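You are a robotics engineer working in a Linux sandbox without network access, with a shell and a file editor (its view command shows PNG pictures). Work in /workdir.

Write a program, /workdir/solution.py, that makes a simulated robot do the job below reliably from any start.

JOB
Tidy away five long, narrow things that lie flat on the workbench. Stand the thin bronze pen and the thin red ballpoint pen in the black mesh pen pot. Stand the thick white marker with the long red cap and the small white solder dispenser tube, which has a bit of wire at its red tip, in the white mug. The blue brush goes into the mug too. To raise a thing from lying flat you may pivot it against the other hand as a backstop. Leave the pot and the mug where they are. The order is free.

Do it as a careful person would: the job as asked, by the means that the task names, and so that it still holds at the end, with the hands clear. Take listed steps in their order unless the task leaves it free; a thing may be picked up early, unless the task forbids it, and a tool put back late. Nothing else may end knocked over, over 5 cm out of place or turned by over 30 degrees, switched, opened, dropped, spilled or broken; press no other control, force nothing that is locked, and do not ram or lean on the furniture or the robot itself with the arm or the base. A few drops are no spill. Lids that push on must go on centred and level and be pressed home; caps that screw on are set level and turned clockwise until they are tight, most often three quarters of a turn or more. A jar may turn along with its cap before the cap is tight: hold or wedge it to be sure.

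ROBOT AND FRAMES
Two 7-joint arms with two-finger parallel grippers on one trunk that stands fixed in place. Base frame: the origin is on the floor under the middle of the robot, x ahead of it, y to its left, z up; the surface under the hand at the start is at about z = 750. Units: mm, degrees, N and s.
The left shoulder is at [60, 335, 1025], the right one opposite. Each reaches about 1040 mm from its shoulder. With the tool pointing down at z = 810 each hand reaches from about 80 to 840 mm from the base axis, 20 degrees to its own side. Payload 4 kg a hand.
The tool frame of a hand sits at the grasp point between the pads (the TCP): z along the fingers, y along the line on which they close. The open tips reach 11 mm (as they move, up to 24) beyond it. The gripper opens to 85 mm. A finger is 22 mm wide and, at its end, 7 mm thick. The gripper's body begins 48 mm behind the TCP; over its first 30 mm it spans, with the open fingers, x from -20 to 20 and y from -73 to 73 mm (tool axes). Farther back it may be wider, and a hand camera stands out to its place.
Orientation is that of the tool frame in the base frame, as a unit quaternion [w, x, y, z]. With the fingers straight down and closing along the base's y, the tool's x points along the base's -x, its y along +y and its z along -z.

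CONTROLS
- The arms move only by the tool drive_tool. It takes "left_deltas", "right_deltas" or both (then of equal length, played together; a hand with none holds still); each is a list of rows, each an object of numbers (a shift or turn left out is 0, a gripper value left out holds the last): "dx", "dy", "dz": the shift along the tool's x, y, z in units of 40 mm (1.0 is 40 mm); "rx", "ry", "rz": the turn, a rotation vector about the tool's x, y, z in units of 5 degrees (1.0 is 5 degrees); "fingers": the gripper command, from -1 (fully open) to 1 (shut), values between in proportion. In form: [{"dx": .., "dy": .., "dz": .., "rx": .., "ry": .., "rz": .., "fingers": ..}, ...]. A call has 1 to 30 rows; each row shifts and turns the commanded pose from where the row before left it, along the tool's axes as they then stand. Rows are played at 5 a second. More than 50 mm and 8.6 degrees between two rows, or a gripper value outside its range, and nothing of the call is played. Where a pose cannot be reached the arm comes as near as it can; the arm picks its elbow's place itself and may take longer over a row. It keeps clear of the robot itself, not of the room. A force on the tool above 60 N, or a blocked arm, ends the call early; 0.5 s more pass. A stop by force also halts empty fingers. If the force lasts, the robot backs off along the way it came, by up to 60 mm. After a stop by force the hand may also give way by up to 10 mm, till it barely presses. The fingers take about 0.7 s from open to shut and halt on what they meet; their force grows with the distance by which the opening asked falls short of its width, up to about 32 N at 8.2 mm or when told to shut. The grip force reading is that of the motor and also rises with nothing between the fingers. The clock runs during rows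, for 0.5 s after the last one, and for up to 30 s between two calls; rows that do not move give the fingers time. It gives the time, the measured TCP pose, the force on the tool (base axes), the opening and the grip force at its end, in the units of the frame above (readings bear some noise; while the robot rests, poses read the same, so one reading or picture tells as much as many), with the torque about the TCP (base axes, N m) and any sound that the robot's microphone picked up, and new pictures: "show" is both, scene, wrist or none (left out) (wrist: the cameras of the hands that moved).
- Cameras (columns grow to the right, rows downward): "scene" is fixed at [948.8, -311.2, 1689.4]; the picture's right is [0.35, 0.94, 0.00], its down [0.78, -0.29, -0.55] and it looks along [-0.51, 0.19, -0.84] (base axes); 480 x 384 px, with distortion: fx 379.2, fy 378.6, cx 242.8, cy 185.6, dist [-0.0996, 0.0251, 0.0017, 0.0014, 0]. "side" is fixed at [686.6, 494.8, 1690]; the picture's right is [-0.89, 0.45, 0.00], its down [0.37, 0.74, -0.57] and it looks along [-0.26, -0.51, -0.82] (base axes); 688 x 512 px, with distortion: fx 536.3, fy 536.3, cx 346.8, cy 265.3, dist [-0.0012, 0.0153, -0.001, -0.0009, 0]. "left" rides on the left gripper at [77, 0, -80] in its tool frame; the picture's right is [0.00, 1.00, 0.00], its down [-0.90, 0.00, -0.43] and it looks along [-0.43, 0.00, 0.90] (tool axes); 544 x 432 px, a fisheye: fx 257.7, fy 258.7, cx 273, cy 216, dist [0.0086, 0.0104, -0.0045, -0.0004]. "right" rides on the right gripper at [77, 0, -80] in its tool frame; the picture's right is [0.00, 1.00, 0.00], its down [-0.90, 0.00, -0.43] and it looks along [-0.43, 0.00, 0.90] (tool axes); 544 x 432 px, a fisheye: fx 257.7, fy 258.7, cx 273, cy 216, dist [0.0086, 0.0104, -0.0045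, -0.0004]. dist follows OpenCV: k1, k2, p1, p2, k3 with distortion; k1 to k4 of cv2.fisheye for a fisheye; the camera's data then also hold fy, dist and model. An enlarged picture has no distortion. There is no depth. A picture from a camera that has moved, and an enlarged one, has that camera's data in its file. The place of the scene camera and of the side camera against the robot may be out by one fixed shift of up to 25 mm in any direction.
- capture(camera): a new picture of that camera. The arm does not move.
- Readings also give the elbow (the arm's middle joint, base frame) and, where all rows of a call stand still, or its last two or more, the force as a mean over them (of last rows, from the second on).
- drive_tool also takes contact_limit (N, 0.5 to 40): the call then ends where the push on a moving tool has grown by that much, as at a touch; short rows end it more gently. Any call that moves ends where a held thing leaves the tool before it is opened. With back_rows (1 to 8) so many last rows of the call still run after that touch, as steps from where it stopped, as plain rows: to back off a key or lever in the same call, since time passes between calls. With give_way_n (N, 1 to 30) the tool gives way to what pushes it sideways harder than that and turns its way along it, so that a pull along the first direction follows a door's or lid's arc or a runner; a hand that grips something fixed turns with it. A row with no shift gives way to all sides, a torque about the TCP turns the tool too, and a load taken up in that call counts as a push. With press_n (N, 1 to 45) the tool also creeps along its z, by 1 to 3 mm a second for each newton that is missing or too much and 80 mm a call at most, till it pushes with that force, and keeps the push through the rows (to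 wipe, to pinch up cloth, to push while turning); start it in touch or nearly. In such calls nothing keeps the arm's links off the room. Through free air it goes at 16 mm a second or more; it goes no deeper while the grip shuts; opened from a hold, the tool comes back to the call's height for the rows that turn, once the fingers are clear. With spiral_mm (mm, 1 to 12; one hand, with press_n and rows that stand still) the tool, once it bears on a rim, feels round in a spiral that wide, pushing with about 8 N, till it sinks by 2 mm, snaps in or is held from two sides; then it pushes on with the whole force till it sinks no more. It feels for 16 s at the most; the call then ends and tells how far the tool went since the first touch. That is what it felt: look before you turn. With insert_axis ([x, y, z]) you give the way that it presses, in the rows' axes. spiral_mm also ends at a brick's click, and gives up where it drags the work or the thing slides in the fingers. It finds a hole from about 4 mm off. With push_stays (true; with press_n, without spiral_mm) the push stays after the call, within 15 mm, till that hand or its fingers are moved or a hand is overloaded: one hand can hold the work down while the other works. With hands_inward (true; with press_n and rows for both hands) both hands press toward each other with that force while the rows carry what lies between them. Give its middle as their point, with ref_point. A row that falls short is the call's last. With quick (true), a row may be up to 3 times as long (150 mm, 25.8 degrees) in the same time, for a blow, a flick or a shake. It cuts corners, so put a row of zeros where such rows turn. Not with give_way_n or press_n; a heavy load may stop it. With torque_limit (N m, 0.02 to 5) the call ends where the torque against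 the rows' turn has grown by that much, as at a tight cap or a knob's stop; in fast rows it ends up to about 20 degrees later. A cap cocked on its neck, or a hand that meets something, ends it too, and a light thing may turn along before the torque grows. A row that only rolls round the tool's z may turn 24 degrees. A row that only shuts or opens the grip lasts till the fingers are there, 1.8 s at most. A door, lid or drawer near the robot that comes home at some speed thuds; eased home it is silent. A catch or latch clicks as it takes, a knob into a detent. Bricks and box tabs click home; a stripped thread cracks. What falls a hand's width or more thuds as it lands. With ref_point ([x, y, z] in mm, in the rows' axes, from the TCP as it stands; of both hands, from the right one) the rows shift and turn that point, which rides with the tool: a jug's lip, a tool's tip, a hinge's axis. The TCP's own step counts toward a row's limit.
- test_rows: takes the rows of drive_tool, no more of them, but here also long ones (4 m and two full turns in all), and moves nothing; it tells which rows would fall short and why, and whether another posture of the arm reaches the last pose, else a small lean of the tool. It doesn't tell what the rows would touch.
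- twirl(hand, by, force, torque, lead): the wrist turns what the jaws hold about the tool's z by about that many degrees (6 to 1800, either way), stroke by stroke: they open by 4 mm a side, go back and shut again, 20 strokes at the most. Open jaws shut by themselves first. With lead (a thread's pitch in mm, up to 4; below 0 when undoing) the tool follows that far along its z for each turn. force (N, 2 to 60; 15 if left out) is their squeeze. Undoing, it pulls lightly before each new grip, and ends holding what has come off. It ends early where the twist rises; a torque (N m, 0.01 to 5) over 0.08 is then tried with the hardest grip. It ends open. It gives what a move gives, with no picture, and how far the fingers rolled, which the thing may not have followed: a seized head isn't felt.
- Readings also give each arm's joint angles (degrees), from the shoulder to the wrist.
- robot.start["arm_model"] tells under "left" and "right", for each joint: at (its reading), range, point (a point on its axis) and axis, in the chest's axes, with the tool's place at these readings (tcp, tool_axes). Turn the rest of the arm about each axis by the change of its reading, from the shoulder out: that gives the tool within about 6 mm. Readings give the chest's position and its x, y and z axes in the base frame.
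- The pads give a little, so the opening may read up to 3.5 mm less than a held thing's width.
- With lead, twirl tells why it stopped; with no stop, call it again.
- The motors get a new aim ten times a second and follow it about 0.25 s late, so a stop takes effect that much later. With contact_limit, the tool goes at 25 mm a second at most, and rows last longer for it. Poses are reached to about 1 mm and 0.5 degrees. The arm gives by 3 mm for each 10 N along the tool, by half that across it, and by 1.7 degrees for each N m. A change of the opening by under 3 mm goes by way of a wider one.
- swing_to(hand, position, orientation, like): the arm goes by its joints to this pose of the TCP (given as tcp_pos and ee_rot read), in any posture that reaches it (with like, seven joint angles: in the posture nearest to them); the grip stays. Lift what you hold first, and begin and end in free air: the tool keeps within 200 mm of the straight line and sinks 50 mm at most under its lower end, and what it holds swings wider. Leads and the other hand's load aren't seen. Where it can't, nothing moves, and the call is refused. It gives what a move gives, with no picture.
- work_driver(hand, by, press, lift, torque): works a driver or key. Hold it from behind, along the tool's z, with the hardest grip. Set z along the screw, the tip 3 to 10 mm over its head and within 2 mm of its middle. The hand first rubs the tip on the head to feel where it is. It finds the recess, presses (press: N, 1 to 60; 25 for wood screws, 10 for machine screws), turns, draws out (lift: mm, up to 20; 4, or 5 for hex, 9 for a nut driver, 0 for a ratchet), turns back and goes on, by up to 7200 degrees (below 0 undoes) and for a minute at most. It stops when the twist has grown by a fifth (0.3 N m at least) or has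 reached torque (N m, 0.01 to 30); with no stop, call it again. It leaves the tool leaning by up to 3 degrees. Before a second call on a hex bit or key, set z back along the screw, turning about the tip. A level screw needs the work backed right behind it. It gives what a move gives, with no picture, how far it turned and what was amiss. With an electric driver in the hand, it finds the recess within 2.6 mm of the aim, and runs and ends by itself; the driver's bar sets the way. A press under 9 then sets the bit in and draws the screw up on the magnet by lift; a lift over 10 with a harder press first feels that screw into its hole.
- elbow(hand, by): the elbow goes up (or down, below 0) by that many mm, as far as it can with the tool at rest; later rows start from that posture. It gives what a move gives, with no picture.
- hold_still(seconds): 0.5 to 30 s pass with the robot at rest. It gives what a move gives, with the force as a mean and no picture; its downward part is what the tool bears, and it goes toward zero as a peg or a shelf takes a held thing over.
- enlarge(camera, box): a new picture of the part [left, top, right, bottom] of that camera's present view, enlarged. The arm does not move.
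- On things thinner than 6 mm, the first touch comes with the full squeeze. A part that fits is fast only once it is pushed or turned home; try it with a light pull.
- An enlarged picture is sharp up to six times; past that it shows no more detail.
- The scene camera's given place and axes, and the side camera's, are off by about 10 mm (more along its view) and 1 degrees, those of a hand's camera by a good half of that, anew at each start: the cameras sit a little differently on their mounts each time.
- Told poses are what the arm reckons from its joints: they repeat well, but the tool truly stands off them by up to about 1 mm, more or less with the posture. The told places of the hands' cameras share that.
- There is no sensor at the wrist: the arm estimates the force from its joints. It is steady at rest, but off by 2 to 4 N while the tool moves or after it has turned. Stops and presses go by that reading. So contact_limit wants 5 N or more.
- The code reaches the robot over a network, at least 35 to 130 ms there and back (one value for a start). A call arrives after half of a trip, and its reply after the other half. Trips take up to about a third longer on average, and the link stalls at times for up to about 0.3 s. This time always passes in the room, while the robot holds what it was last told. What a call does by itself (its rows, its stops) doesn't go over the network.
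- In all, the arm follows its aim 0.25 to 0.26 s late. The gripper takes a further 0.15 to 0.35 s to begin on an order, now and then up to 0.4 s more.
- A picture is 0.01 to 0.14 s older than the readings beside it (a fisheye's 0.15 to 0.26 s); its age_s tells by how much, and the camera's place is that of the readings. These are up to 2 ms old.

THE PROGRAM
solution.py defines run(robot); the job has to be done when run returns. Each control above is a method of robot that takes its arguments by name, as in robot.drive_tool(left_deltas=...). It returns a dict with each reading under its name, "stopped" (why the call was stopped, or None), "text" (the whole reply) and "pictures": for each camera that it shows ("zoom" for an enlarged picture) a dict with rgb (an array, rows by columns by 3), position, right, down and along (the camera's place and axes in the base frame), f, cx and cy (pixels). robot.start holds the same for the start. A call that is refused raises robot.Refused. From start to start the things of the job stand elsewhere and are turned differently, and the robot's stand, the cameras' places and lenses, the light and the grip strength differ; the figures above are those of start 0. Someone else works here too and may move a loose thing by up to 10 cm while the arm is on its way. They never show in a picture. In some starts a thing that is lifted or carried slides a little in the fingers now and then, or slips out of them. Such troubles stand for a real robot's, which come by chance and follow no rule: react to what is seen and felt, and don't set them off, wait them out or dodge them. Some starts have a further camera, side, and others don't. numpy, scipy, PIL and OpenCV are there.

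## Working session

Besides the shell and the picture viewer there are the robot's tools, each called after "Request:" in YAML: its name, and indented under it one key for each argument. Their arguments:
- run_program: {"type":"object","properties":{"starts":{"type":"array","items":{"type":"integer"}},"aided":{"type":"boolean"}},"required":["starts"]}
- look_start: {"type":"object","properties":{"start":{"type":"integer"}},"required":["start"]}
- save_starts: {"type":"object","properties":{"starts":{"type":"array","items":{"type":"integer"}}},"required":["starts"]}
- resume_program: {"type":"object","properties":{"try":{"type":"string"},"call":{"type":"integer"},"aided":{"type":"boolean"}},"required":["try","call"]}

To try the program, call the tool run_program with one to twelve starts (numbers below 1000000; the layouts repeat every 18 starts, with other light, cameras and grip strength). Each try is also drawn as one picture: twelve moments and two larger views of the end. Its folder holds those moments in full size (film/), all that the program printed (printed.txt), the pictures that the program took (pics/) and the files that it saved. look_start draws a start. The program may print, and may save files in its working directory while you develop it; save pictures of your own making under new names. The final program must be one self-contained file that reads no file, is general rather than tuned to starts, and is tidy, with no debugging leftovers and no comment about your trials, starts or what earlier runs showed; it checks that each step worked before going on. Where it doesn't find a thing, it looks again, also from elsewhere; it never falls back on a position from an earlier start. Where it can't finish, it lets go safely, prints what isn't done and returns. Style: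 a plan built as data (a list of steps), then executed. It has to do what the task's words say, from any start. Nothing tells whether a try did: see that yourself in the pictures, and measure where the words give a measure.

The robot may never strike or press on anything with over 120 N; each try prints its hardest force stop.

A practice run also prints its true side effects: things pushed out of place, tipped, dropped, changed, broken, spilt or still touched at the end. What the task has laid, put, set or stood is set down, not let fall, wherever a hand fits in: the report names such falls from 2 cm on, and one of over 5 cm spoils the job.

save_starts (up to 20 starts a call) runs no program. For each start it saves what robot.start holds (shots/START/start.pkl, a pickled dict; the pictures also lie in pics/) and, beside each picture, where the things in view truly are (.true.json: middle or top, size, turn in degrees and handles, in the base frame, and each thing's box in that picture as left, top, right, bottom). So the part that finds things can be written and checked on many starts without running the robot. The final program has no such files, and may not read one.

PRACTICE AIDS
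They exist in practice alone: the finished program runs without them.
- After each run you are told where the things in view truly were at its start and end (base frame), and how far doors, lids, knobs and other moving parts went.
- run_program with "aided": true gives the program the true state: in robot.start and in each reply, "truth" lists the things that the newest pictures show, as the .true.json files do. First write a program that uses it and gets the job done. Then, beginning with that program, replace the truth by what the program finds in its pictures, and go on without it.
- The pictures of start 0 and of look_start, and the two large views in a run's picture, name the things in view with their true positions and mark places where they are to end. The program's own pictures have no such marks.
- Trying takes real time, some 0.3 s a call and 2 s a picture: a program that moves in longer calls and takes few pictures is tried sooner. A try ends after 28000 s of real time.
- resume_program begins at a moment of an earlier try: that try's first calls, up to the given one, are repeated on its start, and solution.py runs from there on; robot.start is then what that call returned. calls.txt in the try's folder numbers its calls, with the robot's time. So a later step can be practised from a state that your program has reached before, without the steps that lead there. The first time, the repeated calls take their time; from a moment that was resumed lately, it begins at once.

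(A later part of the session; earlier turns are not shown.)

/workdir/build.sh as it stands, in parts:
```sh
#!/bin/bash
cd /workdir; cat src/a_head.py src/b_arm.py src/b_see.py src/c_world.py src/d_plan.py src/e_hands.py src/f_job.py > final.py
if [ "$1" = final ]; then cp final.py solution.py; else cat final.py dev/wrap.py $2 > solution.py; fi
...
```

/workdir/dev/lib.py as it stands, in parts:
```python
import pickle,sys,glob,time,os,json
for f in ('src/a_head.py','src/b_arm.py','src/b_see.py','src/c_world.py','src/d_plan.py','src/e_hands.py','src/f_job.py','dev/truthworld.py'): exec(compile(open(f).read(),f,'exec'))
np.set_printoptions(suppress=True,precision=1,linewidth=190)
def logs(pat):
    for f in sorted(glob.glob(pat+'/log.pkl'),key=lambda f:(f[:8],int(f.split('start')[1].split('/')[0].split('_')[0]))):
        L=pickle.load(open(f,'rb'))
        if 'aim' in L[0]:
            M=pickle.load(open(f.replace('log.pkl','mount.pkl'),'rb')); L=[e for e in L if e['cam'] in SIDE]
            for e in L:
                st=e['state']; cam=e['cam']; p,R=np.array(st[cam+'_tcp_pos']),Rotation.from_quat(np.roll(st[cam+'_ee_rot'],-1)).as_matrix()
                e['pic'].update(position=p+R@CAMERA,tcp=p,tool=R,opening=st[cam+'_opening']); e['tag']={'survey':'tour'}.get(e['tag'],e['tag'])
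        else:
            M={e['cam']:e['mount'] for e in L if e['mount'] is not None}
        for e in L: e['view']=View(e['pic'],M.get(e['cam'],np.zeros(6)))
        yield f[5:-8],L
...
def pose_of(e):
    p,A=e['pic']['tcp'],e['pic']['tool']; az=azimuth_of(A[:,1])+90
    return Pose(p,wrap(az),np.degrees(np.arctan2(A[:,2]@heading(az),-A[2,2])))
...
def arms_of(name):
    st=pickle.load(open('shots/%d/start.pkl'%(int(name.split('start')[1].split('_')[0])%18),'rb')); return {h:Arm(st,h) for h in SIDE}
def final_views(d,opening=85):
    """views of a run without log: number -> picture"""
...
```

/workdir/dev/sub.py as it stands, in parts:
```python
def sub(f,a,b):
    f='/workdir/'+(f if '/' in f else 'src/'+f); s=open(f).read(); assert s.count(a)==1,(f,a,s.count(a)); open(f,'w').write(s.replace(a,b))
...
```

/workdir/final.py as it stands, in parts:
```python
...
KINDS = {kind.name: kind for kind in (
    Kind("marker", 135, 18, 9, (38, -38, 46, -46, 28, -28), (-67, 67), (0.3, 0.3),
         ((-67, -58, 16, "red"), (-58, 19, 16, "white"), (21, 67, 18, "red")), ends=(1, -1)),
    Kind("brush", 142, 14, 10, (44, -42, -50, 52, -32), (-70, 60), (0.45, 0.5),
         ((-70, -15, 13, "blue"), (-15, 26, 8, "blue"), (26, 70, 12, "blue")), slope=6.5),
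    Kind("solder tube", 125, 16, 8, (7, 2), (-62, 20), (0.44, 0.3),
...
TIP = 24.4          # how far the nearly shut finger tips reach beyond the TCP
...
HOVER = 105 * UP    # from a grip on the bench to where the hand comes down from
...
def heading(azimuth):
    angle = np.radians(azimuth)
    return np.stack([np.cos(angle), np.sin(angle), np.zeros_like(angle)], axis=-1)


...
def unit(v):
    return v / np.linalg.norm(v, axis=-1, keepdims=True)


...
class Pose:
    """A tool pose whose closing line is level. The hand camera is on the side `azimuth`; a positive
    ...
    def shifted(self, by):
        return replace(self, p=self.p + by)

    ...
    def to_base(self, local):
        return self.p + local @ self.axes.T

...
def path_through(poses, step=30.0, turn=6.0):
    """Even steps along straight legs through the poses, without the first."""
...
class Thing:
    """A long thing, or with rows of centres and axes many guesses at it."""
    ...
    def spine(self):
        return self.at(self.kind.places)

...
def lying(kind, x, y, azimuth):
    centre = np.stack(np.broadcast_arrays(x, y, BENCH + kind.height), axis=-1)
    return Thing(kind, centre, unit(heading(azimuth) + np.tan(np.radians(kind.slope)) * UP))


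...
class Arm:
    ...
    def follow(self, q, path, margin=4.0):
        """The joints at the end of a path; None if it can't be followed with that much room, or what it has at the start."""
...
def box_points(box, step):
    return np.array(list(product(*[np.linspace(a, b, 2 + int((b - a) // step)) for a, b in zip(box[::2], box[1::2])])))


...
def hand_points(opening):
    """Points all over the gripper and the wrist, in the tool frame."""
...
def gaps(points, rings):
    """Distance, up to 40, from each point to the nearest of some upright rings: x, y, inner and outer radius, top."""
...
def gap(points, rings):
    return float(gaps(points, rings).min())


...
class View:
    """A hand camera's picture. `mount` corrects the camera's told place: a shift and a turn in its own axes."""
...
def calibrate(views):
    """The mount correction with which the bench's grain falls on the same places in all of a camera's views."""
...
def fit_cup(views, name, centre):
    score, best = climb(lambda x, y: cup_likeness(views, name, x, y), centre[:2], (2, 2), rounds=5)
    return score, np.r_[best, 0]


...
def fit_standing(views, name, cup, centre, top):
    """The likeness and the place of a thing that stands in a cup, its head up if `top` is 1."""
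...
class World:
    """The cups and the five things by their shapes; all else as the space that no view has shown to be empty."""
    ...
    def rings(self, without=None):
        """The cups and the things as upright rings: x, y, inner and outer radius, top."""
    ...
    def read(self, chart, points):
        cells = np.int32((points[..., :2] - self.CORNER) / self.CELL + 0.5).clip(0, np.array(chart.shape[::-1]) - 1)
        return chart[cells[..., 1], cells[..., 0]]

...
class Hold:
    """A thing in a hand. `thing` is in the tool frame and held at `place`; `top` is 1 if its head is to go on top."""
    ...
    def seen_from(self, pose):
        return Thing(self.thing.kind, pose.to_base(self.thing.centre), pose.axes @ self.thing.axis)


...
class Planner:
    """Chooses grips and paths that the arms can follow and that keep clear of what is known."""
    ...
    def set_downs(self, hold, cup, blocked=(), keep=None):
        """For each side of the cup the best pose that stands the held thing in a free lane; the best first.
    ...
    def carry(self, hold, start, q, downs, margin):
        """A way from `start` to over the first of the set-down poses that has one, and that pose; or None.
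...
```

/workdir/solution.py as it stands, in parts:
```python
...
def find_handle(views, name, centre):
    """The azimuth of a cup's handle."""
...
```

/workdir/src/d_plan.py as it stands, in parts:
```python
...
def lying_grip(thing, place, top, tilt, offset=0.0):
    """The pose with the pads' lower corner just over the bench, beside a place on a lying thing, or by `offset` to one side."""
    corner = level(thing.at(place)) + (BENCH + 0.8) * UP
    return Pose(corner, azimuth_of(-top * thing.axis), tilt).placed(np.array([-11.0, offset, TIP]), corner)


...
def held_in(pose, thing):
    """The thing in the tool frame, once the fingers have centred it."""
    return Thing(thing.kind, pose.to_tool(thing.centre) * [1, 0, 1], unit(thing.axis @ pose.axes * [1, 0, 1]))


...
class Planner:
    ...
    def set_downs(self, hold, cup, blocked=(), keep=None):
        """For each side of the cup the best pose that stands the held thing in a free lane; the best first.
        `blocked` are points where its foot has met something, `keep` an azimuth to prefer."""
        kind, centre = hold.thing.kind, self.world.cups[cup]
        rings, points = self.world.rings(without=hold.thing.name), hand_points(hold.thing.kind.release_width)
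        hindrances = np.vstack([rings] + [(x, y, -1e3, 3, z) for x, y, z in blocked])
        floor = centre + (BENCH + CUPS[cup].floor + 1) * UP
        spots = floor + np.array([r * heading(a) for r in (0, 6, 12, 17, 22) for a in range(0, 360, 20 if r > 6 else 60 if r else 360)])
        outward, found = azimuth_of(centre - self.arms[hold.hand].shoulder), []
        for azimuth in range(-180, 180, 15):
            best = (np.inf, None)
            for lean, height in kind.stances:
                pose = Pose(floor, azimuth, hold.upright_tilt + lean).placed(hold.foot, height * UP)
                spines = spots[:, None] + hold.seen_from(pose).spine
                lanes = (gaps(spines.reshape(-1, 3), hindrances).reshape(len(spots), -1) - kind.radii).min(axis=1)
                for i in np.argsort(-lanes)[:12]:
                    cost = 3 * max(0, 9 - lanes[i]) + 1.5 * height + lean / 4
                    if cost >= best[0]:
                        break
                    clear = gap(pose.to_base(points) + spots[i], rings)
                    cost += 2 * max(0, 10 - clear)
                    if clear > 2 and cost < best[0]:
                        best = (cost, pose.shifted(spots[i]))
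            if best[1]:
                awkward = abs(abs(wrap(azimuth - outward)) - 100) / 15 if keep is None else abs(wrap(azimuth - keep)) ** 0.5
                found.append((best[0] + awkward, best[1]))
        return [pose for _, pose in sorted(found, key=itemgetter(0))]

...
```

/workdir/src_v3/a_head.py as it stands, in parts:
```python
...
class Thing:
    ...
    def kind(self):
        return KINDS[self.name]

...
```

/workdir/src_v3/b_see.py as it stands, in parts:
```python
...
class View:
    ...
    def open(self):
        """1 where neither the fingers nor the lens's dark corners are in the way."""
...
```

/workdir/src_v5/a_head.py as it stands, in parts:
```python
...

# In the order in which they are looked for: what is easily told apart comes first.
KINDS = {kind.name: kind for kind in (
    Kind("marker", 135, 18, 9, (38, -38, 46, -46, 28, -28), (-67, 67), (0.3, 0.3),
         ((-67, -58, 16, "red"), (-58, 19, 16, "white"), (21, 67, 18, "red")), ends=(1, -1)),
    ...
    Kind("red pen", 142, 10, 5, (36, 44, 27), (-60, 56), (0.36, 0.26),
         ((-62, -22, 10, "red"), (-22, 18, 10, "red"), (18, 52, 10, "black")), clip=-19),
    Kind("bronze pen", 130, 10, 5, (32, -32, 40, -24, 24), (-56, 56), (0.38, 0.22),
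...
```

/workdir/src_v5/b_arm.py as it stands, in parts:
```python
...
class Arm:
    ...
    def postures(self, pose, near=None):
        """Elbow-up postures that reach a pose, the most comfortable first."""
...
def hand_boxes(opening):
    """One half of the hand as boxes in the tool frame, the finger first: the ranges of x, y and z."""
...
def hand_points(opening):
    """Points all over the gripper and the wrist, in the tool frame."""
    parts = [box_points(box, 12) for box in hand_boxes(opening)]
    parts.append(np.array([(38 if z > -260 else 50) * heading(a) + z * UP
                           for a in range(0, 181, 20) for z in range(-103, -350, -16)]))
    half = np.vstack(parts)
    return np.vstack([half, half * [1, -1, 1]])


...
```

View /workdir/v/a.png

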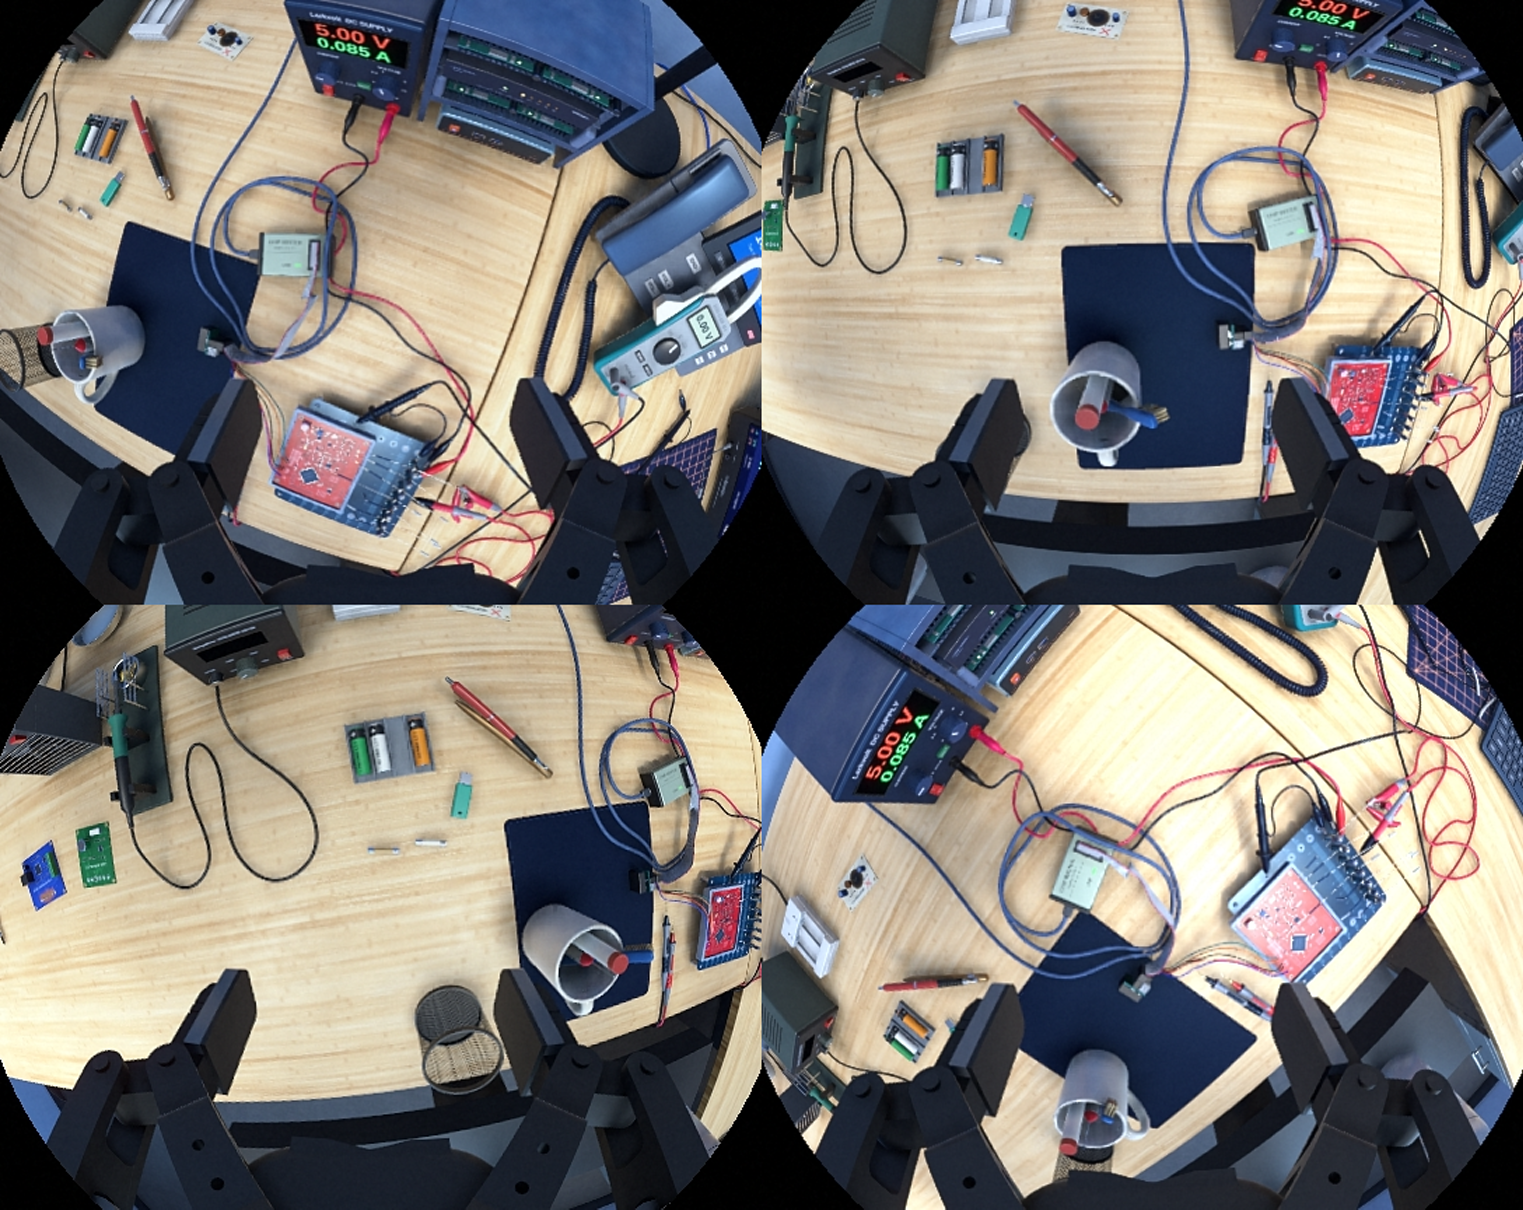

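```bash
cd /workdir && cat dev/wrap.py && cat > dev/t60.py <<'E'
exec(open('dev/lib.py').read())
P=final_views('runs/021_start133')
ML=calibrate([View(P[n],np.zeros(6)) for n in (22,26,31,34)]); MR=calibrate([View(P[n],np.zeros(6)) for n in (6,10,14)])
pickle.dump((ML,MR),open('v/m133.pkl','wb'))
print(ML,MR)
def V(n,op=17): 
    p=dict(P[n],opening=op); return View(p,ML if p['cam']=='left' else MR)
views=[V(n) for n in (346,349,350,353,354,357,358)]
s,c=fit_cup(views,'pot',np.array([391.,57,0])); print(s,c)
s,t=fit_standing(views,'red pen','pot',c,1); print(s,t.spine[[0,-1]])
for vs in ([V(390,28),V(394,28),V(399,28)],[V(394,28),V(413,9)]):
    s,t2=fit_standing(vs,'red pen','pot',c,1); print(s,t2.spine[[0,-1]])
for n in (334,339,346,407,413,421):
    p=pose_of({'pic':P[n]}); print(n,p)
E
export OMP_NUM_THREADS=1; timeout 300 python dev/t60.py
```

```text
# ======== dev wrapper: logs only, never feeds truth to the job
import pickle,time,sys,traceback
NAMES={"solder tube":"solder wire dispenser","marker":"marker pen","brush":"antistatic brush","red pen":"pen","bronze pen":"bronze pen","mug":"mug","pot":"pen pot"}
LOG=[]; TR={}; JOB=[]
np.set_printoptions(suppress=True,precision=1,linewidth=200)
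def T(): return f"[{JOB[0].hands.state['t']:.0f}]"
_call=Hands.call
def call(s,control,**k):
    r=_call(s,control,**k); TR['n']=TR.get('n',0)+1
    if r.get('pictures'): TR['truth']=[t for t in r.get('truth',[]) if t['name'] in NAMES.values()]
    if r.get('stopped'):
        h=JOB[0].hand; st=str(r['stopped']); rows=len(k.get(h+'_deltas',[]))
        if not (f'row {rows} ' in st and 'as much as was asked' in st): print('   STOP',T(),'call',TR['n'],'rows',rows,st.replace('the force on the tool changed by as much as was asked; the commanded pose now lies on','touch').replace('stopped in ','')[:70],'F',JOB[0].hands.state[h+'_wrist_force'],r[h+'_wrist_force'])
    if 'sound' in r.get('text','').lower() or 'thud' in r.get('text',''): print('   SOUND',T(),[l for l in r['text'].split('\n') if 'ound' in l or 'thud' in l])
    return r
Hands.call=call
def tr(n):
    for t in TR.get('truth',[]):
        if t['name']==NAMES[n]: return t
def terr(n,c):
    t=tr(n)
    if not t: return ''
    u=np.array(t['centre'])
    if n=='mug': u=u-19*heading(t['yaw'])
    return (c-u)[:2 if n in CUPS else 3]
_look=Job.look
def look(s,box=None):
    v=_look(s,box); f=sys._getframe(1); tag=f.f_code.co_name.replace('take','confirm').replace('come_over','confirm').replace('look_down_on','inspect')
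    LOG.append(dict(tag=tag,cam=s.hand,pic=v.picture,truth=TR.get('truth',[]),mount=s.mounts.get(s.hand),inside=dict(s.world.inside),call=TR['n'],
        things={k:(t.centre,t.axis) for k,t in s.world.things.items()},cups=dict(s.world.cups),joints=s.hands.joints(s.hand),name=TR.get('name'),
        hold=s.hold and (s.hold.thing.centre,s.hold.thing.axis,s.hold.place,s.hold.top)))
    return v
Job.look=look
def wrapf(name,show):
    f=globals()[name]
    def g(*a,**k):
        r=f(*a,**k); who=sys._getframe(1).f_code.co_name
        if who in('spot','inspect','lower_into','confirm_cup','come_over') or name in('fit_standing','find_lying'): show(who,r,*a)
        return r
    globals()[name]=g
wrapf('find_lying',lambda w,R,v,k,o:[print(f'   find {k.name} {r[0]:.2f} h{k.height}',r[1].centre[:2],round(azimuth_of(r[1].axis)),terr(k.name,r[1].centre)) for r in R[:1]])
_fu=find_upright
def find_upright(v,k,c):
    R=list(_fu(v,k,c))
    for r in R: print(f'   upright {k.name} {r[0]:.2f}',r[1].centre[:2],terr(k.name,r[1].centre))
    return R
wrapf('find_cup',lambda w,r,v,n:print(f'   find {n} {r[0]:.2f}',r[1][:2],terr(n,r[1])))
_cf=Job.confirm
def cf(s,p,V):
    k=s.world.things[p.hold.thing.name]; t=refit(V,refit(V,k)[1])[1]
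    print(f'   confirm {likeness(V[-1:],t):.2f} by {np.linalg.norm(k.spine-t.spine,axis=1).max():.1f}',terr(t.name,t.centre)); return _cf(s,p,V)
Job.confirm=cf
wrapf('fit_cup',lambda w,r,v,n,c:print(f'   {w} {n} {r[0]:.2f}',(r[1]-c)[:2],terr(n,r[1])))
wrapf('fit_standing',lambda w,r,v,n,*a:print(f'      in {n} {r[0]:.2f} lean {np.degrees(np.arccos(abs(r[1].axis[2]))):.0f}',terr(n,r[1].centre)))
wrapf('fit_held',lambda w,r,v,p,g,pl:print(f'   held {r[0]:.2f} slide {(r[1].at(pl)-g.at(pl))@g.axis:.0f} turn {np.degrees(np.arcsin(r[1].axis@np.cross([0,1,0],g.axis))):.1f} open {v.picture["opening"]}',terr(g.name,v.from_tool(r[1].centre))))
_take=Job.take
def take(s,p):
    TR['name']=p.hold.thing.name; print(T(),'call',TR['n'],'TAKE',p.hold.thing.name,p.hold.hand,'place',round(p.hold.place),'top',p.hold.top,'tilt',p.pose.tilt,'az',round(p.pose.azimuth),'cost',round(p.cost)); _take(s,p); print('   grip',s.hands.opening(s.hand),'z',s.trail[0].p[2].round(1))
Job.take=take
_fd=Hands.feel_down
def fd(s,h,pose,force):
    j=JOB[0]
    if sys._getframe(1).f_code.co_name=='lower_into':
        n=j.hold.thing.name; cup=[c for st,*c in PLAN if c and c[0]==n][0][1]; R=j.world.rings(without=n); sp=j.hold.seen_from(pose).spine
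        print('   down az',round(pose.azimuth),'lean',round(pose.tilt-j.hold.upright_tilt),'foot',(pose.to_base(j.hold.foot)-j.world.cups[cup]).round(),'lane',(gaps(sp,R)-j.hold.thing.kind.radii).min().round(1),'hand',round(gap(pose.to_base(hand_points(j.hold.thing.kind.release_width)),R),1))
    r=_fd(s,h,pose,force)
    left=np.linalg.norm(s.pose(h).p-pose.p)
    if left>3.5: print('   left',round(left,1),r)
    return r
Hands.feel_down=fd
_ld=Job.lay_down
def ld(s,pose): print(T(),'LAY',pose.p,round(pose.azimuth)); _ld(s,pose)
Job.lay_down=ld
_init=Job.__init__
def init(s,r): _init(s,r); JOB.append(s)
Job.__init__=init
_run=run
def run(robot):
    try: _run(robot); print('END',T(),'calls',TR['n'],'cpu',round(time.process_time()),'MB',__import__('resource').getrusage(0).ru_maxrss//1024)
    except Exception: print(traceback.format_exc())
    finally:
        pickle.dump(LOG,open('log.pkl','wb')); print(' '*3000)
[ 3.1  1.1 -2.2  0.1 -0.3 -0.2] [-1.6 -1.1  5.7 -0.2 -0.2  0.1]
0.7288855546417051 [392.3  57.8   0. ]
0.40022602335672225 [[391.5  55.2 756.4]
 [398.9  63.8 895.1]]
0.30040518229617086 [[382.8  68.4 756.4]
 [395.1  54.5 894.3]]
0.44816162733144194 [[388.1  61.6 756.4]
 [394.6  55.4 895.3]]
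334 Pose(p=array([442. , 272.8, 775.2]), azimuth=-90.09167316899322, tilt=np.float64(52.0714770762768))
339 Pose(p=array([ 401.7,   73.5, 1025.6]), azimuth=59.940290372066215, tilt=np.float64(-38.028296411402515))
346 Pose(p=array([ 412.9,   94.1, 1018.1]), azimuth=59.937420152395504, tilt=np.float64(-38.19034327561204))
407 Pose(p=array([664.4, -80.4, 777.7]), azimuth=45.24308627804635, tilt=np.float64(43.89454443392543))
413 Pose(p=array([ 391.8,   60.7, 1013.4]), azimuth=-15.015931242592728, tilt=np.float64(-37.87862795407989))
421 Pose(p=array([ 390.4,   70.8, 1016.2]), azimuth=-60.08172822426735, tilt=np.float64(-37.05854240437556))
```

```bash
cd /workdir && cp -r src src_v6 && cp solution.py solution_v6.py && ls runs/*/log.pkl | sed 's/runs.//; s/.log.pkl//' | tr '\n' ' ' && cat dev/sub.py && cat > dev/t61.py <<'E'
exec(open('dev/lib.py').read())
S=[]
for name,L in logs('runs/0[01]*'):
    if int(name[:3])<9: continue
    hd=None
    for i,e in enumerate(L):
        if e['tag']=='lower_into' and e.get('hold') and e['pic']['tcp'][2]>900 and i and L[i-1]['tag']=='lower_into' and L[i-1]['pic']['tcp'][2]<900:
            T=[x for x in L[:i] if x['tag']=='tour'][-7:]
            try: hd={c:find_handle([x['view'] for x in T],c,e['cups'][c]) for c in e['cups']}
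            except Exception as x: print(name,x); continue
            S.append(dict(run=name,name=e['name'],cups=e['cups'],things=e['things'],inside=e['inside'],handles=hd,hold=e['hold'],cam=e['cam'],joints=e['joints'],
                pose=(lambda p:(p.p,p.azimuth,p.tilt))(pose_of(e)),grip=(lambda p:(p.p,p.azimuth,p.tilt))(pose_of(L[i-1])),q0=L[i-1]['joints']))
    print(name,len(S),flush=True)
pickle.dump(S,open('v/downs.pkl','wb'))
E
export OMP_NUM_THREADS=1; timeout 550 python dev/t61.py | tr '\n' ' '
```

```text
002_start0 003_start6 004_start0 007_start0 008_start1 008_start2 008_start3 008_start5 008_start7 008_start9 009_start10 009_start12 009_start15 009_start4 009_start6 009_start8 010_start4 011_start11 011_start13 011_start14 011_start16 011_start17 011_start19 012_start12 012_start2 012_start6 012_start8 013_start20 013_start21 013_start23 014_start36 014_start37 014_start39 014_start42 014_start43 014_start44 017_start103 019_start120 019_start123 019_start130 019_start131 020_start129 020_start131 def sub(f,a,b):
    f='/workdir/'+(f if '/' in f else 'src/'+f); s=open(f).read(); assert s.count(a)==1,(f,a,s.count(a)); open(f,'w').write(s.replace(a,b))
def between(f,a,b,new):
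    f='/workdir/'+(f if '/' in f else 'src/'+f); s=open(f).read(); assert s.count(a)==1,(f,a,s.count(a)); i=s.index(a); j=s.index(b,i+1) if b else len(s); open(f,'w').write(s[:i]+new+s[j:])Traceback (most recent call last):
  File "/workdir/dev/t61.py", line 3, in <module>
    for name,L in logs('runs/0[01]*'):
                  ~~~~^^^^^^^^^^^^^^^
  File "<string>", line 13, in logs
KeyError: 'mount'
```

```bash
cd /workdir && sed -i "s/for name,L in logs('runs\/0\[01\]\*'):/for name,L in chain(logs('runs\/009*'),logs('runs\/01*'),logs('runs\/020*')):/" dev/t61.py && export OMP_NUM_THREADS=1; timeout 550 python dev/t61.py | tr '\n' ' '
```

```text
Traceback (most recent call last):
  File "/workdir/dev/t61.py", line 3, in <module>
    for name,L in chain(logs('runs/009*'),logs('runs/01*'),logs('runs/020*')):
                  ~~~~~^^^^^^^^^^^^^^^^^^^^^^^^^^^^^^^^^^^^^^^^^^^^^^^^^^^^^^
  File "<string>", line 7, in logs
IndexError: list index out of range
```

```bash
cd /workdir && sed -i "s/        if 'aim' in L\[0\]:/        if not L: continue\n        if 'aim' in L[0]:/" dev/lib.py && export OMP_NUM_THREADS=1; timeout 550 python dev/t61.py | tr '\n' ' '
```

```text
010_start4 6 011_start11 11 011_start13 16 011_start14 21 011_start16 26 011_start17 31 011_start19 36 012_start2 40 012_start6 44 012_start8 45 012_start12 47 013_start20 52 013_start21 55 013_start23 60 014_start36 65 014_start37 70 014_start39 75 014_start42 80 014_start43 85 014_start44 90 017_start103 95 019_start120 100 019_start123 105 019_start130 110 019_start131 115 020_start129 120 020_start131 125 
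```

```bash
cd /workdir && cat > dev/t62.py <<'E'
exec(open('dev/lib.py').read())
S=pickle.load(open('v/downs.pkl','rb'))
SLOT=box_points((-11,11,0,0,-48,TIP),6)
def setup(s):
    w=World(); w.cups=dict(s['cups']); w.handles=s['handles']; w.inside=dict(s['inside']); w.things={k:Thing(KINDS[k],*v) for k,v in s['things'].items()}
    hold=Hold(s['cam'],Thing(KINDS[s['name']],*s['hold'][:2]),*s['hold'][2:]); cup='pot' if 'pen' in s['name'] else 'mug'
    return w,hold,cup,Planner(arms_of(s['run']),w)
def measure(w,hold,end):
    R=w.rings(without=hold.thing.name)
    return (gaps(hold.seen_from(end).spine,R)-hold.thing.kind.radii).min(),gap(end.to_base(hand_points(hold.thing.kind.release_width)),R),gap(end.to_base(SLOT),R)
if __name__=='__main__':
  out=[]
  for s in S:
    if sum(c==('pot' if 'pen' in s['name'] else 'mug') for c in s['inside'].values())==0: continue
    w,hold,cup,pl=setup(s); t0=time.time(); downs=pl.set_downs(hold,cup); t1=time.time()-t0
    g=Pose(*s['grip']); q=pl.arms[s['cam']].follow(s['q0'],path_through([g,g.shifted(HOVER)]),-20)
    way=pl.carry(hold,g.shifted(HOVER),q,downs,4) or pl.carry(hold,g.shifted(HOVER),q,downs,1)
    m=measure(w,hold,way[1]) if way else (np.nan,)*3
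    out.append((s['run'],s['name'],len(downs),*m,t1, way and way[1].tilt-hold.upright_tilt))
    if not way or min(m)<6: print(s['run'],s['name'],len(downs),np.array(m))
  A=np.array([o[2:7] for o in out],float)
  for n in ('marker','brush','bronze pen'):
    k=np.array([o[1]==n for o in out]); print(n,k.sum(),'n/lane/hand/slot/time  min',np.nanmin(A[k],0),'p20',np.nanpercentile(A[k],20,0),'med',np.nanmedian(A[k],0))
E
export OMP_NUM_THREADS=1; timeout 550 python dev/t62.py
```

```text
010_start4 brush 16 [3.8 5.9 6.1]
010_start4 bronze pen 19 [9.8 4.5 7.1]
011_start11 brush 21 [2.1 2.6 3.5]
011_start13 marker 24 [ 4.   7.7 -1.7]
011_start13 bronze pen 24 [10.   4.6 12.2]
011_start14 marker 24 [4.  5.5 3.4]
011_start16 bronze pen 24 [10.2  5.1  5.9]
011_start17 brush 22 [6.5 4.2 3.1]
011_start19 brush 12 [2.2 2.4 6.3]
012_start2 marker 24 [ 4.  11.3 18.6]
012_start2 bronze pen 22 [ 7.4  5.9 10.1]
012_start6 marker 24 [ 4.  10.4 16.8]
012_start6 bronze pen 19 [12.3  4.5 17.2]
012_start12 bronze pen 24 [10.1  3.6 17.3]
013_start23 marker 24 [ 9.   5.9 20.4]
013_start23 brush 22 [6.5 8.5 5.1]
013_start23 bronze pen 21 [10.  4. 12.]
014_start36 marker 24 [ 4.  10.4 16.8]
014_start36 brush 22 [1.3 7.  2.7]
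014_start36 bronze pen 21 [12.3  5.5 17. ]
014_start37 marker 24 [ 5.2 13.8 21.4]
014_start37 bronze pen 23 [10.1  5.1  5.9]
014_start39 marker 24 [ 4.  10.7 16.8]
014_start39 brush 21 [6.5 5.2 5.9]
014_start39 bronze pen 24 [ 7.5  2.7 12.3]
014_start42 bronze pen 24 [ 9.3  4.  12.1]
014_start43 marker 24 [4.  4.7 8.9]
014_start43 bronze pen 24 [10.   3.1 12.3]
014_start44 marker 24 [ 5.6  9.2 20.1]
014_start44 brush 21 [ 5.2  4.4 11.3]
014_start44 bronze pen 21 [10.2  5.9 10.1]
017_start103 marker 24 [ 3.5 10.4 16.8]
017_start103 bronze pen 22 [10.   3.9 12.1]
019_start120 bronze pen 24 [10.   5.6 12.1]
019_start123 marker 24 [8.1 4.1 8.9]
019_start123 brush 24 [-1.   4.2 14.5]
019_start123 bronze pen 24 [10.   5.5 12.1]
019_start130 bronze pen 21 [10.   4.3 12. ]
019_start131 marker 24 [ 5.2  4.  11.3]
019_start131 brush 20 [ 3.2 11.5 11.6]
019_start131 bronze pen 22 [10.   4.7 12.1]
020_start129 bronze pen 21 [9.  5.1 5.9]
020_start131 marker 24 [ 4.  10.  16.8]
marker 25 n/lane/hand/slot/time  min [24.   3.5  4.  -1.7  0.2] p20 [24.   4.   7.3  9.6  0.4] med [24.   6.1  9.8 16.8  0.4]
brush 23 n/lane/hand/slot/time  min [10.  -1.   2.4  2.7  0.3] p20 [15.   3.4  4.7  6.   0.6] med [21.   6.5  8.5 10.4  1. ]
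bronze pen 26 n/lane/hand/slot/time  min [19.   7.4  2.7  5.9  0.6] p20 [21.   9.8  4.  10.   1.2] med [23.5 10.   5.1 12.   1.4]
```

```bash
cd /workdir && python - <<'E'
exec(open('dev/sub.py').read())
sub('b_arm.py','''    """Points all over the gripper and the wrist, in the tool frame."""
    parts = [box_points(box, 12) for box in hand_boxes(opening)]
''','''    """Points all over the gripper and the wrist, in the tool frame. The slot between the fingers counts
    as solid: another thing that got into it could stick there."""
    parts = [box_points(box, 12) for box in [*hand_boxes(opening), (-11, 11, 0, 0, -48, TIP)]]
''')
E
cat >> dev/t62.py <<'E'
  s=dict(run='x_start133',name='bronze pen',cups={'pot':np.array([392.3,57.8,0]),'mug':np.array([468.,-77,0])},handles={'mug':-174},inside={'red pen':'pot'},cam='right')
  a,b=np.array([391.5,55.2,756.4]),np.array([398.9,63.8,895.1]); s['things']={'red pen':((a+b)/2,unit(b-a))}
  pen=lying(KINDS['bronze pen'],695.,-49.,45.); g=lying_grip(pen,-32,-1,44); h=held_in(g,pen); s['hold']=(h.centre,h.axis,-32,-1)
  w,hold,cup,pl=setup(s); downs=pl.set_downs(hold,cup)
  for q in pl.arms['right'].postures(g.shifted(HOVER))[:2]:
    way=pl.carry(hold,g.shifted(HOVER),q,downs,4); print(len(downs),way and (way[1],np.array(measure(w,hold,way[1]))))
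E
export OMP_NUM_THREADS=1; timeout 550 python dev/t62.py | tail -5; sed -i 's/for i in np.argsort(-lanes)\[:12\]:/for i in np.argsort(-lanes):/' src/d_plan.py;  timeout 550 python dev/t62.py | tail -45
```

```text
marker 25 n/lane/hand/slot/time  min [24.   3.5  4.   6.7  0.2] p20 [24.   4.   5.6  9.6  0.4] med [24.   6.1  9.7 16.8  0.4]
brush 23 n/lane/hand/slot/time  min [10.  -1.   2.4  3.1  0.4] p20 [14.4  4.3  4.2  6.2  0.7] med [21.   6.5  8.  10.5  1.1]
bronze pen 26 n/lane/hand/slot/time  min [18.   7.4  2.7  5.9  0.8] p20 [21.   9.8  4.  10.   1.3] med [23.5 10.   5.1 12.   1.6]
6 (Pose(p=array([369.6,  42.1, 870.9]), azimuth=195.0, tilt=np.float64(-38.0)), array([6.2, 3. , 8.6]))
6 (Pose(p=array([369.6,  42.1, 870.9]), azimuth=195.0, tilt=np.float64(-38.0)), array([6.2, 3. , 8.6]))
010_start4 brush 17 [3.8 5.9 6.1]
010_start4 bronze pen 24 [9.8 4.5 7.1]
011_start11 brush 21 [2.1 2.6 3.5]
011_start13 marker 24 [4. 4. 7.]
011_start13 bronze pen 24 [10.   4.6 12.2]
011_start14 marker 24 [4.  4.  6.7]
011_start17 brush 24 [6.5 3.1 3.1]
011_start19 brush 17 [2.2 2.4 6.3]
012_start2 marker 24 [ 4.  11.3 18.6]
012_start2 bronze pen 24 [ 7.4  5.9 10.1]
012_start6 marker 24 [ 4.  10.4 16.8]
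012_start6 bronze pen 24 [12.3  4.5 17.2]
012_start12 bronze pen 24 [10.1  3.6 17.3]
013_start23 marker 24 [ 9.   5.9 20.4]
013_start23 brush 24 [6.5 5.1 5.1]
013_start23 bronze pen 24 [ 9.1  4.2 16.7]
014_start36 marker 24 [ 4.  10.4 16.8]
014_start36 brush 24 [7.5 2.4 7.7]
014_start36 bronze pen 24 [12.3  5.5 17. ]
014_start37 marker 24 [ 5.2 13.8 21.4]
014_start37 bronze pen 24 [10.1  5.1  5.9]
014_start39 marker 24 [ 4.  10.7 16.8]
014_start39 brush 23 [6.5 5.2 5.9]
014_start39 bronze pen 24 [ 7.5  2.7 12.3]
014_start42 bronze pen 24 [ 9.3  4.  12.1]
014_start43 marker 24 [4.  4.7 8.9]
014_start43 bronze pen 24 [10.   3.1 12.3]
014_start44 marker 24 [ 5.6  9.2 20.1]
014_start44 brush 24 [ 5.2  4.4 11.3]
017_start103 marker 24 [ 3.5 10.4 16.8]
017_start103 bronze pen 24 [10.   4.5 16.8]
019_start120 bronze pen 24 [10.   5.6 12.1]
019_start123 marker 24 [8.1 4.1 8.9]
019_start123 brush 24 [-1.   4.2 14.5]
019_start130 bronze pen 24 [10.   4.3 12. ]
019_start131 marker 24 [ 5.2  4.  11.3]
019_start131 brush 21 [ 3.2 11.5 11.6]
019_start131 bronze pen 24 [ 8.5  5.8 16.8]
020_start129 bronze pen 24 [10.   4.7 12.1]
020_start131 marker 24 [ 4.  10.6 16.8]
marker 25 n/lane/hand/slot/time  min [24.   3.5  4.   6.7  0.3] p20 [24.   4.   5.6 11.   0.4] med [24.   6.1 10.4 18.6  0.5]
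brush 23 n/lane/hand/slot/time  min [16.  -1.   2.4  3.1  0.4] p20 [17.8  4.3  4.2  6.2  1. ] med [24.   6.5  8.  10.5  2.3]
bronze pen 26 n/lane/hand/slot/time  min [24.   7.4  2.7  5.9  1.3] p20 [24.   8.7  4.3 10.1  3.2] med [24.   9.9  5.6 12.3  4.5]
12 (Pose(p=array([360.7,  67.3, 861. ]), azimuth=165.0, tilt=np.float64(-46.0)), array([2.5, 2.5, 2.1]))
12 (Pose(p=array([360.7,  67.3, 861. ]), azimuth=165.0, tilt=np.float64(-46.0)), array([2.5, 2.5, 2.1]))
```

```bash
cd /workdir && cat > dev/t63.py <<'E'
exec(open('dev/lib.py').read())
S=pickle.load(open('v/downs.pkl','rb'))
for s in S:
    if s['name']=='bronze pen' and 'red pen' in s['inside']:
        t=Thing(KINDS['red pen'],*s['things']['red pen']); sp=t.spine-s['cups']['pot']
        h=Hold(s['cam'],Thing(KINDS[s['name']],*s['hold'][:2]),*s['hold'][2:])
        r=[x for x in S if x['run']==s['run'] and x['name']=='red pen']
        if r:
            r=r[-1]; hr=Hold(r['cam'],Thing(KINDS['red pen'],*r['hold'][:2]),*r['hold'][2:]); p=Pose(*r['pose']); f=p.to_base(hr.foot)-r['cups']['pot']; 
            A=np.array([heading(p.azimuth),heading(p.azimuth+90)]); info=f'red place {hr.place} upr {hr.upright_tilt:.0f} over-foot {A@f}'
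        else: A=np.eye(3)[:2]; info=''
        print(s['run'],'foot',A@sp[0],'top',A@sp[-1],'lean',round(np.degrees(np.arccos(abs(t.axis[2])))),'| bronze place',h.place,round(h.upright_tilt),info)
E
export OMP_NUM_THREADS=1; timeout 550 python dev/t63.py; grep -h -A0 "down az" runs/019_start1*/printed.txt runs/020*/printed.txt | head -32
```

```text
010_start4 foot [2.  2.5] top [-7.2 44.9] lean 18 | bronze place 32 -54 red place 36 upr -38 over-foot [-0.6 -0.1]
010_start4 foot [2.  2.5] top [-7.2 44.9] lean 18 | bronze place -32 -46 red place 36 upr -38 over-foot [-0.6 -0.1]
011_start11 foot [47.3  1.1] top [-2.8  1.3] lean 21 | bronze place 32 -38 red place -36 upr -54 over-foot [32.4  0.5]
011_start13 foot [31.7 -0.3] top [-46.6   5.8] lean 34 | bronze place -32 -38 red place 36 upr -38 over-foot [ 0.6 -0.2]
011_start14 foot [-32.9   1.1] top [47.9 -1.6] lean 36 | bronze place 32 -38 red place 26 upr -46 over-foot [ 9.2 -0.3]
011_start16 foot [-38.9 -27.1] top [0.4 1. ] lean 20 | bronze place -32 -46 red place -36 upr -38 over-foot [-0.2  0.4]
011_start17 foot [-1.   0.5] top [-40.4  19.3] lean 18 | bronze place -32 -38 red place 36 upr -38 over-foot [-0.2 -0.4]
011_start19 foot [44.8  5. ] top [-0.1  0. ] lean 19 | bronze place -32 -38 red place -36 upr -46 over-foot [16.4 -0. ]
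012_start2 foot [-1.7  3.1] top [39.7 -6.1] lean 18 | bronze place 32 -46 red place 44 upr -46 over-foot [18.5 -0.8]
012_start6 foot [38.1 -2.1] top [-0.7  3.7] lean 16 | bronze place -32 -46 red place -36 upr -38 over-foot [0.1 0.2]
012_start12 foot [ 25.6 -30.8] top [-20.3  15.8] lean 28 | bronze place 32 -38 red place -36 upr -46 over-foot [16.7 -0.4]
013_start20 foot [ 3.2 -1.4] top [37.  7.] lean 15 | bronze place 32 -46 red place 36 upr -38 over-foot [0.4 0.1]
013_start23 foot [-36.1  22.3] top [ 2.  -0.9] lean 19 | bronze place 32 -46 red place -36 upr -38 over-foot [0.2 0.5]
014_start36 foot [-39.8  13.8] top [ 1. -6.] lean 19 | bronze place 32 -46 red place -17 upr -46 over-foot [ 0.1 -0.1]
014_start37 foot [-1.2  0.5] top [41.   3.4] lean 18 | bronze place -32 -46 red place 36 upr -38 over-foot [ 0.8 -0.3]
014_start39 foot [ 9.4 42.4] top [ -9.7 -31.8] lean 33 | bronze place 32 -38 red place -17 upr -38 over-foot [-11.3   1.1]
014_start42 foot [30.5 30.7] top [-24.6 -21.7] lean 33 | bronze place 32 -46 red place -17 upr -38 over-foot [-12.8   0.6]
014_start43 foot [41.6  4. ] top [-12.1  -1. ] lean 23 | bronze place -32 -38 red place -17 upr -38 over-foot [-12.3   0.1]
014_start44 foot [-23.3  35.3] top [-8.1 -5.8] lean 18 | bronze place 32 -46 red place -17 upr -38 over-foot [-11.4   1. ]
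017_start103 foot [1.7 1.3] top [38.5 -5.1] lean 16 | bronze place 32 -46 red place 36 upr -38 over-foot [0.7 0.9]
019_start120 foot [ 4.1 -0.3] top [38.5  4.9] lean 14 | bronze place -32 -38 red place 36 upr -38 over-foot [ 0.8 -0.1]
019_start123 foot [-0.4 -0.9] top [-27.8 -31.6] lean 17 | bronze place 32 -38 red place 36 upr -38 over-foot [0.6 0.7]
019_start130 foot [5.4 0.2] top [-40.   -7.3] lean 19 | bronze place 32 -46 red place 27 upr -54 over-foot [21.3 -0.3]
019_start131 foot [0.5 0.6] top [-38.1  15.9] lean 17 | bronze place 32 -46 red place 36 upr -38 over-foot [0.6 0.2]
020_start129 foot [-1.6 -0.5] top [-29.9  22.6] lean 15 | bronze place 32 -46 red place 36 upr -38 over-foot [ 0.4 -0.4]
020_start131 foot [3.2 0.3] top [38. -3.] lean 15 | bronze place -32 -46 red place 36 upr -38 over-foot [ 0.4 -0.2]
   down az 75 lean 14 foot [  3.   5. 765.] lane 15.6 hand 2.2
--
   down az 90 lean 8 foot [ -3.  17. 760.] lane 8.9 hand 9.6
--
   down az 105 lean 1 foot [-17.   1. 760.] lane 8.4 hand 11.4
--
   down az 135 lean 0 foot [  0.   0. 755.] lane 32.0 hand 13.8
--
   down az -120 lean 0 foot [ 17.  14. 755.] lane 10.0 hand 5.6
--
   down az 60 lean 13 foot [  3.   4. 770.] lane 16.1 hand 7.0
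--
   down az 120 lean 0 foot [ -8.  15. 760.] lane 8.1 hand 4.1
--
   down az 60 lean 8 foot [  4. -22. 760.] lane -1.0 hand 4.2
--
   down az -165 lean -1 foot [  1.   0. 755.] lane 30.7 hand 13.8
--
   down az -180 lean 0 foot [ 21.  -8. 755.] lane 10.0 hand 5.5
--
   down az -150 lean 14 foot [ -3.  -5. 760.] lane 14.8 hand 3.8
--
   down az 30 lean 0 foot [ -6. -10. 759.] lane 11.2 hand 9.8
--
   down az 90 lean -1 foot [-21.   6. 759.] lane 6.9 hand 7.6
--
   down az 60 lean 9 foot [  4.   6. 755.] lane 24.8 hand 11.5
--
   down az 165 lean 0 foot [ 22.   0. 755.] lane 10.0 hand 5.3
--
   down az -150 lean 13 foot [ -2.  -5. 760.] lane 15.0 hand 3.8
--
```

```bash
cd /workdir && python - <<'E'
exec(open('dev/sub.py').read())
sub('d_plan.py','for i in np.argsort(-lanes):','for i in np.argsort(-lanes)[:12]:')
sub('a_head.py','''(18, 52, 10, "black")), clip=-19),''','''(18, 52, 10, "black")), clip=-19,
         stances=((4, 0), (8, 0), (8, 8))),''')
sub('a_head.py','''# In the order in which they are looked for: what is easily told apart comes first.
''','''# In the order in which they are looked for: what is easily told apart comes first.
# What goes into a cup first is let go leaning, so that it settles at the rim and leaves room for the rest.
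''')
E
diff -r src src_v6; ./build.sh dev; sed -n 316,320p runs/021_start133/calls.txt
```

```text
diff -r src/a_head.py src_v6/a_head.py
82d81
< # What goes into a cup first is let go leaning, so that it settles at the rim and leaves room for the rest.
92,93c91
<          ((-62, -22, 10, "red"), (-22, 18, 10, "red"), (18, 52, 10, "black")), clip=-19,
<          stances=((4, 0), (8, 0), (8, 8))),
---
>          ((-62, -22, 10, "red"), (-22, 18, 10, "red"), (18, 52, 10, "black")), clip=-19),
diff -r src/b_arm.py src_v6/b_arm.py
98,100c98,99
<     """Points all over the gripper and the wrist, in the tool frame. The slot between the fingers counts
<     as solid: another thing that got into it could stick there."""
<     parts = [box_points(box, 12) for box in [*hand_boxes(opening), (-11, 11, 0, 0, -48, TIP)]]
---
>     """Points all over the gripper and the wrist, in the tool frame."""
>     parts = [box_points(box, 12) for box in hand_boxes(opening)]
316 575.6 s hold_still
317 575.7 s capture
318 575.7 s enlarge
319 587.8 s swing_to
320 590.9 s swing_to
```

Request:
resume_program:
  try: "021_start133"
  call: 318
  aided: true

```text
start 133: the program ran to its end; ended at 1055 s after 227 calls; force stops 0; side effects: none; picture: runs/022_start133/film.png
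truly, at the start (base frame, mm): bronze pen middle [663.0, -430.0, 755.0], turned -43.0 degrees; pen pot middle [390.0, 59.0, 799.0], turned 36.0 degrees; pen middle [300.0, 106.0, 755.0], turned -98.0 degrees; antistatic brush middle [535.0, 468.0, 756.0], turned 77.0 degrees; mug middle [450.0, -79.0, 799.0], turned -174.0 degrees; marker pen middle [350.0, 282.0, 759.0], turned -136.0 degrees; solder wire dispenser middle [448.0, 140.0, 758.0], turned -90.0 degrees; leather desk pad middle [474.0, -138.0, 751.0], turned -179.0 degrees; debug adapter middle [516.0, -213.0, 766.0], turned 180.0 degrees; red hook-up wire middle [468.0, -286.0, 784.0]; blue hook-up wire middle [463.0, -284.0, 782.0]; black hook-up wire middle [470.0, -287.0, 781.0]; ribbon cable middle [514.0, -254.0, 768.0], turned to 0.0 degrees (shut 0.0, open 80.0); orange hook-up wire middle [475.0, -288.0, 778.0]; teal hook-up wire middle [478.0, -289.0, 775.0]; ribbon cable middle [522.0, -276.0, 772.0], turned to 0.0 degrees (shut 0.0, open 80.0)
truly, at the end (base frame, mm): bronze pen middle [385.0, 74.0, 814.0], turned -138.0 degrees; pen pot middle [389.0, 60.0, 799.0], turned 36.0 degrees; pen middle [366.0, 58.0, 821.0], turned -175.0 degrees; antistatic brush middle [462.0, -99.0, 818.0], turned -62.0 degrees; mug middle [450.0, -79.0, 799.0], turned -174.0 degrees; marker pen middle [487.0, -77.0, 826.0], turned 10.0 degrees; solder wire dispenser middle [469.0, -79.0, 822.0], turned 171.0 degrees; probe needle seven middle [367.0, -491.0, 789.0], slid to -0.0 (shut 0.0, open 12.0); probe needle six middle [383.0, -495.0, 790.0], slid to -0.0 (shut 0.0, open 12.0); probe needle five middle [391.0, -494.0, 789.0], slid to -0.0 (shut 0.0, open 12.0); red test lead middle [352.0, -626.0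, 759.0]; test lead clip middle [436.0, -515.0, 797.0], turned 176.0 degrees; probe needle three middle [420.0, -506.0, 790.0], slid to 0.0 (shut 0.0, open 4.0); needle post seven middle [381.0, -454.0, 787.0], turned to 0.0 degrees (shut 0.0, open 25.0); needle post six middle [395.0, -455.0, 787.0], turned to 0.0 degrees (shut 0.0, open 25.0); needle post five middle [409.0, -456.0, 787.0], turned to 0.0 degrees (shut 0.0, open 25.0)
truly, parts that move: ribbon cable turns from 0 (shut) to 80 (open) degrees: 0 at the start, 0 to 0 on the way, 0 at the end; ribbon cable turns from 0 (shut) to 80 (open) degrees: 0 at the start, 0 to 0 on the way, 0 at the end; ribbon cable turns from 0 (shut) to 80 (open) degrees: -0.2 at the start, -0.2 to -0.2 on the way, -0.2 at the end; ribbon cable turns from 0 (shut) to 80 (open) degrees: 0.1 at the start, 0.1 to 0.2 on the way, 0.2 at the end; ribbon cable turns from 0 (shut) to 80 (open) degrees: -0.1 at the start, -0.1 to -0.1 on the way, -0.1 at the end; ribbon cable turns from 0 (shut) to 80 (open) degrees: -0 at the start, -0 to -0 on the way, -0 at the end; probe needle four slides from 0 (shut) to 12 (open) mm: 0 at the start, 0 to 0 on the way, 0 at the end; needle post five turns from 0 (shut) to 25 (open) degrees: 0 at the start, 0 to 0 on the way, 0 at the end
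```

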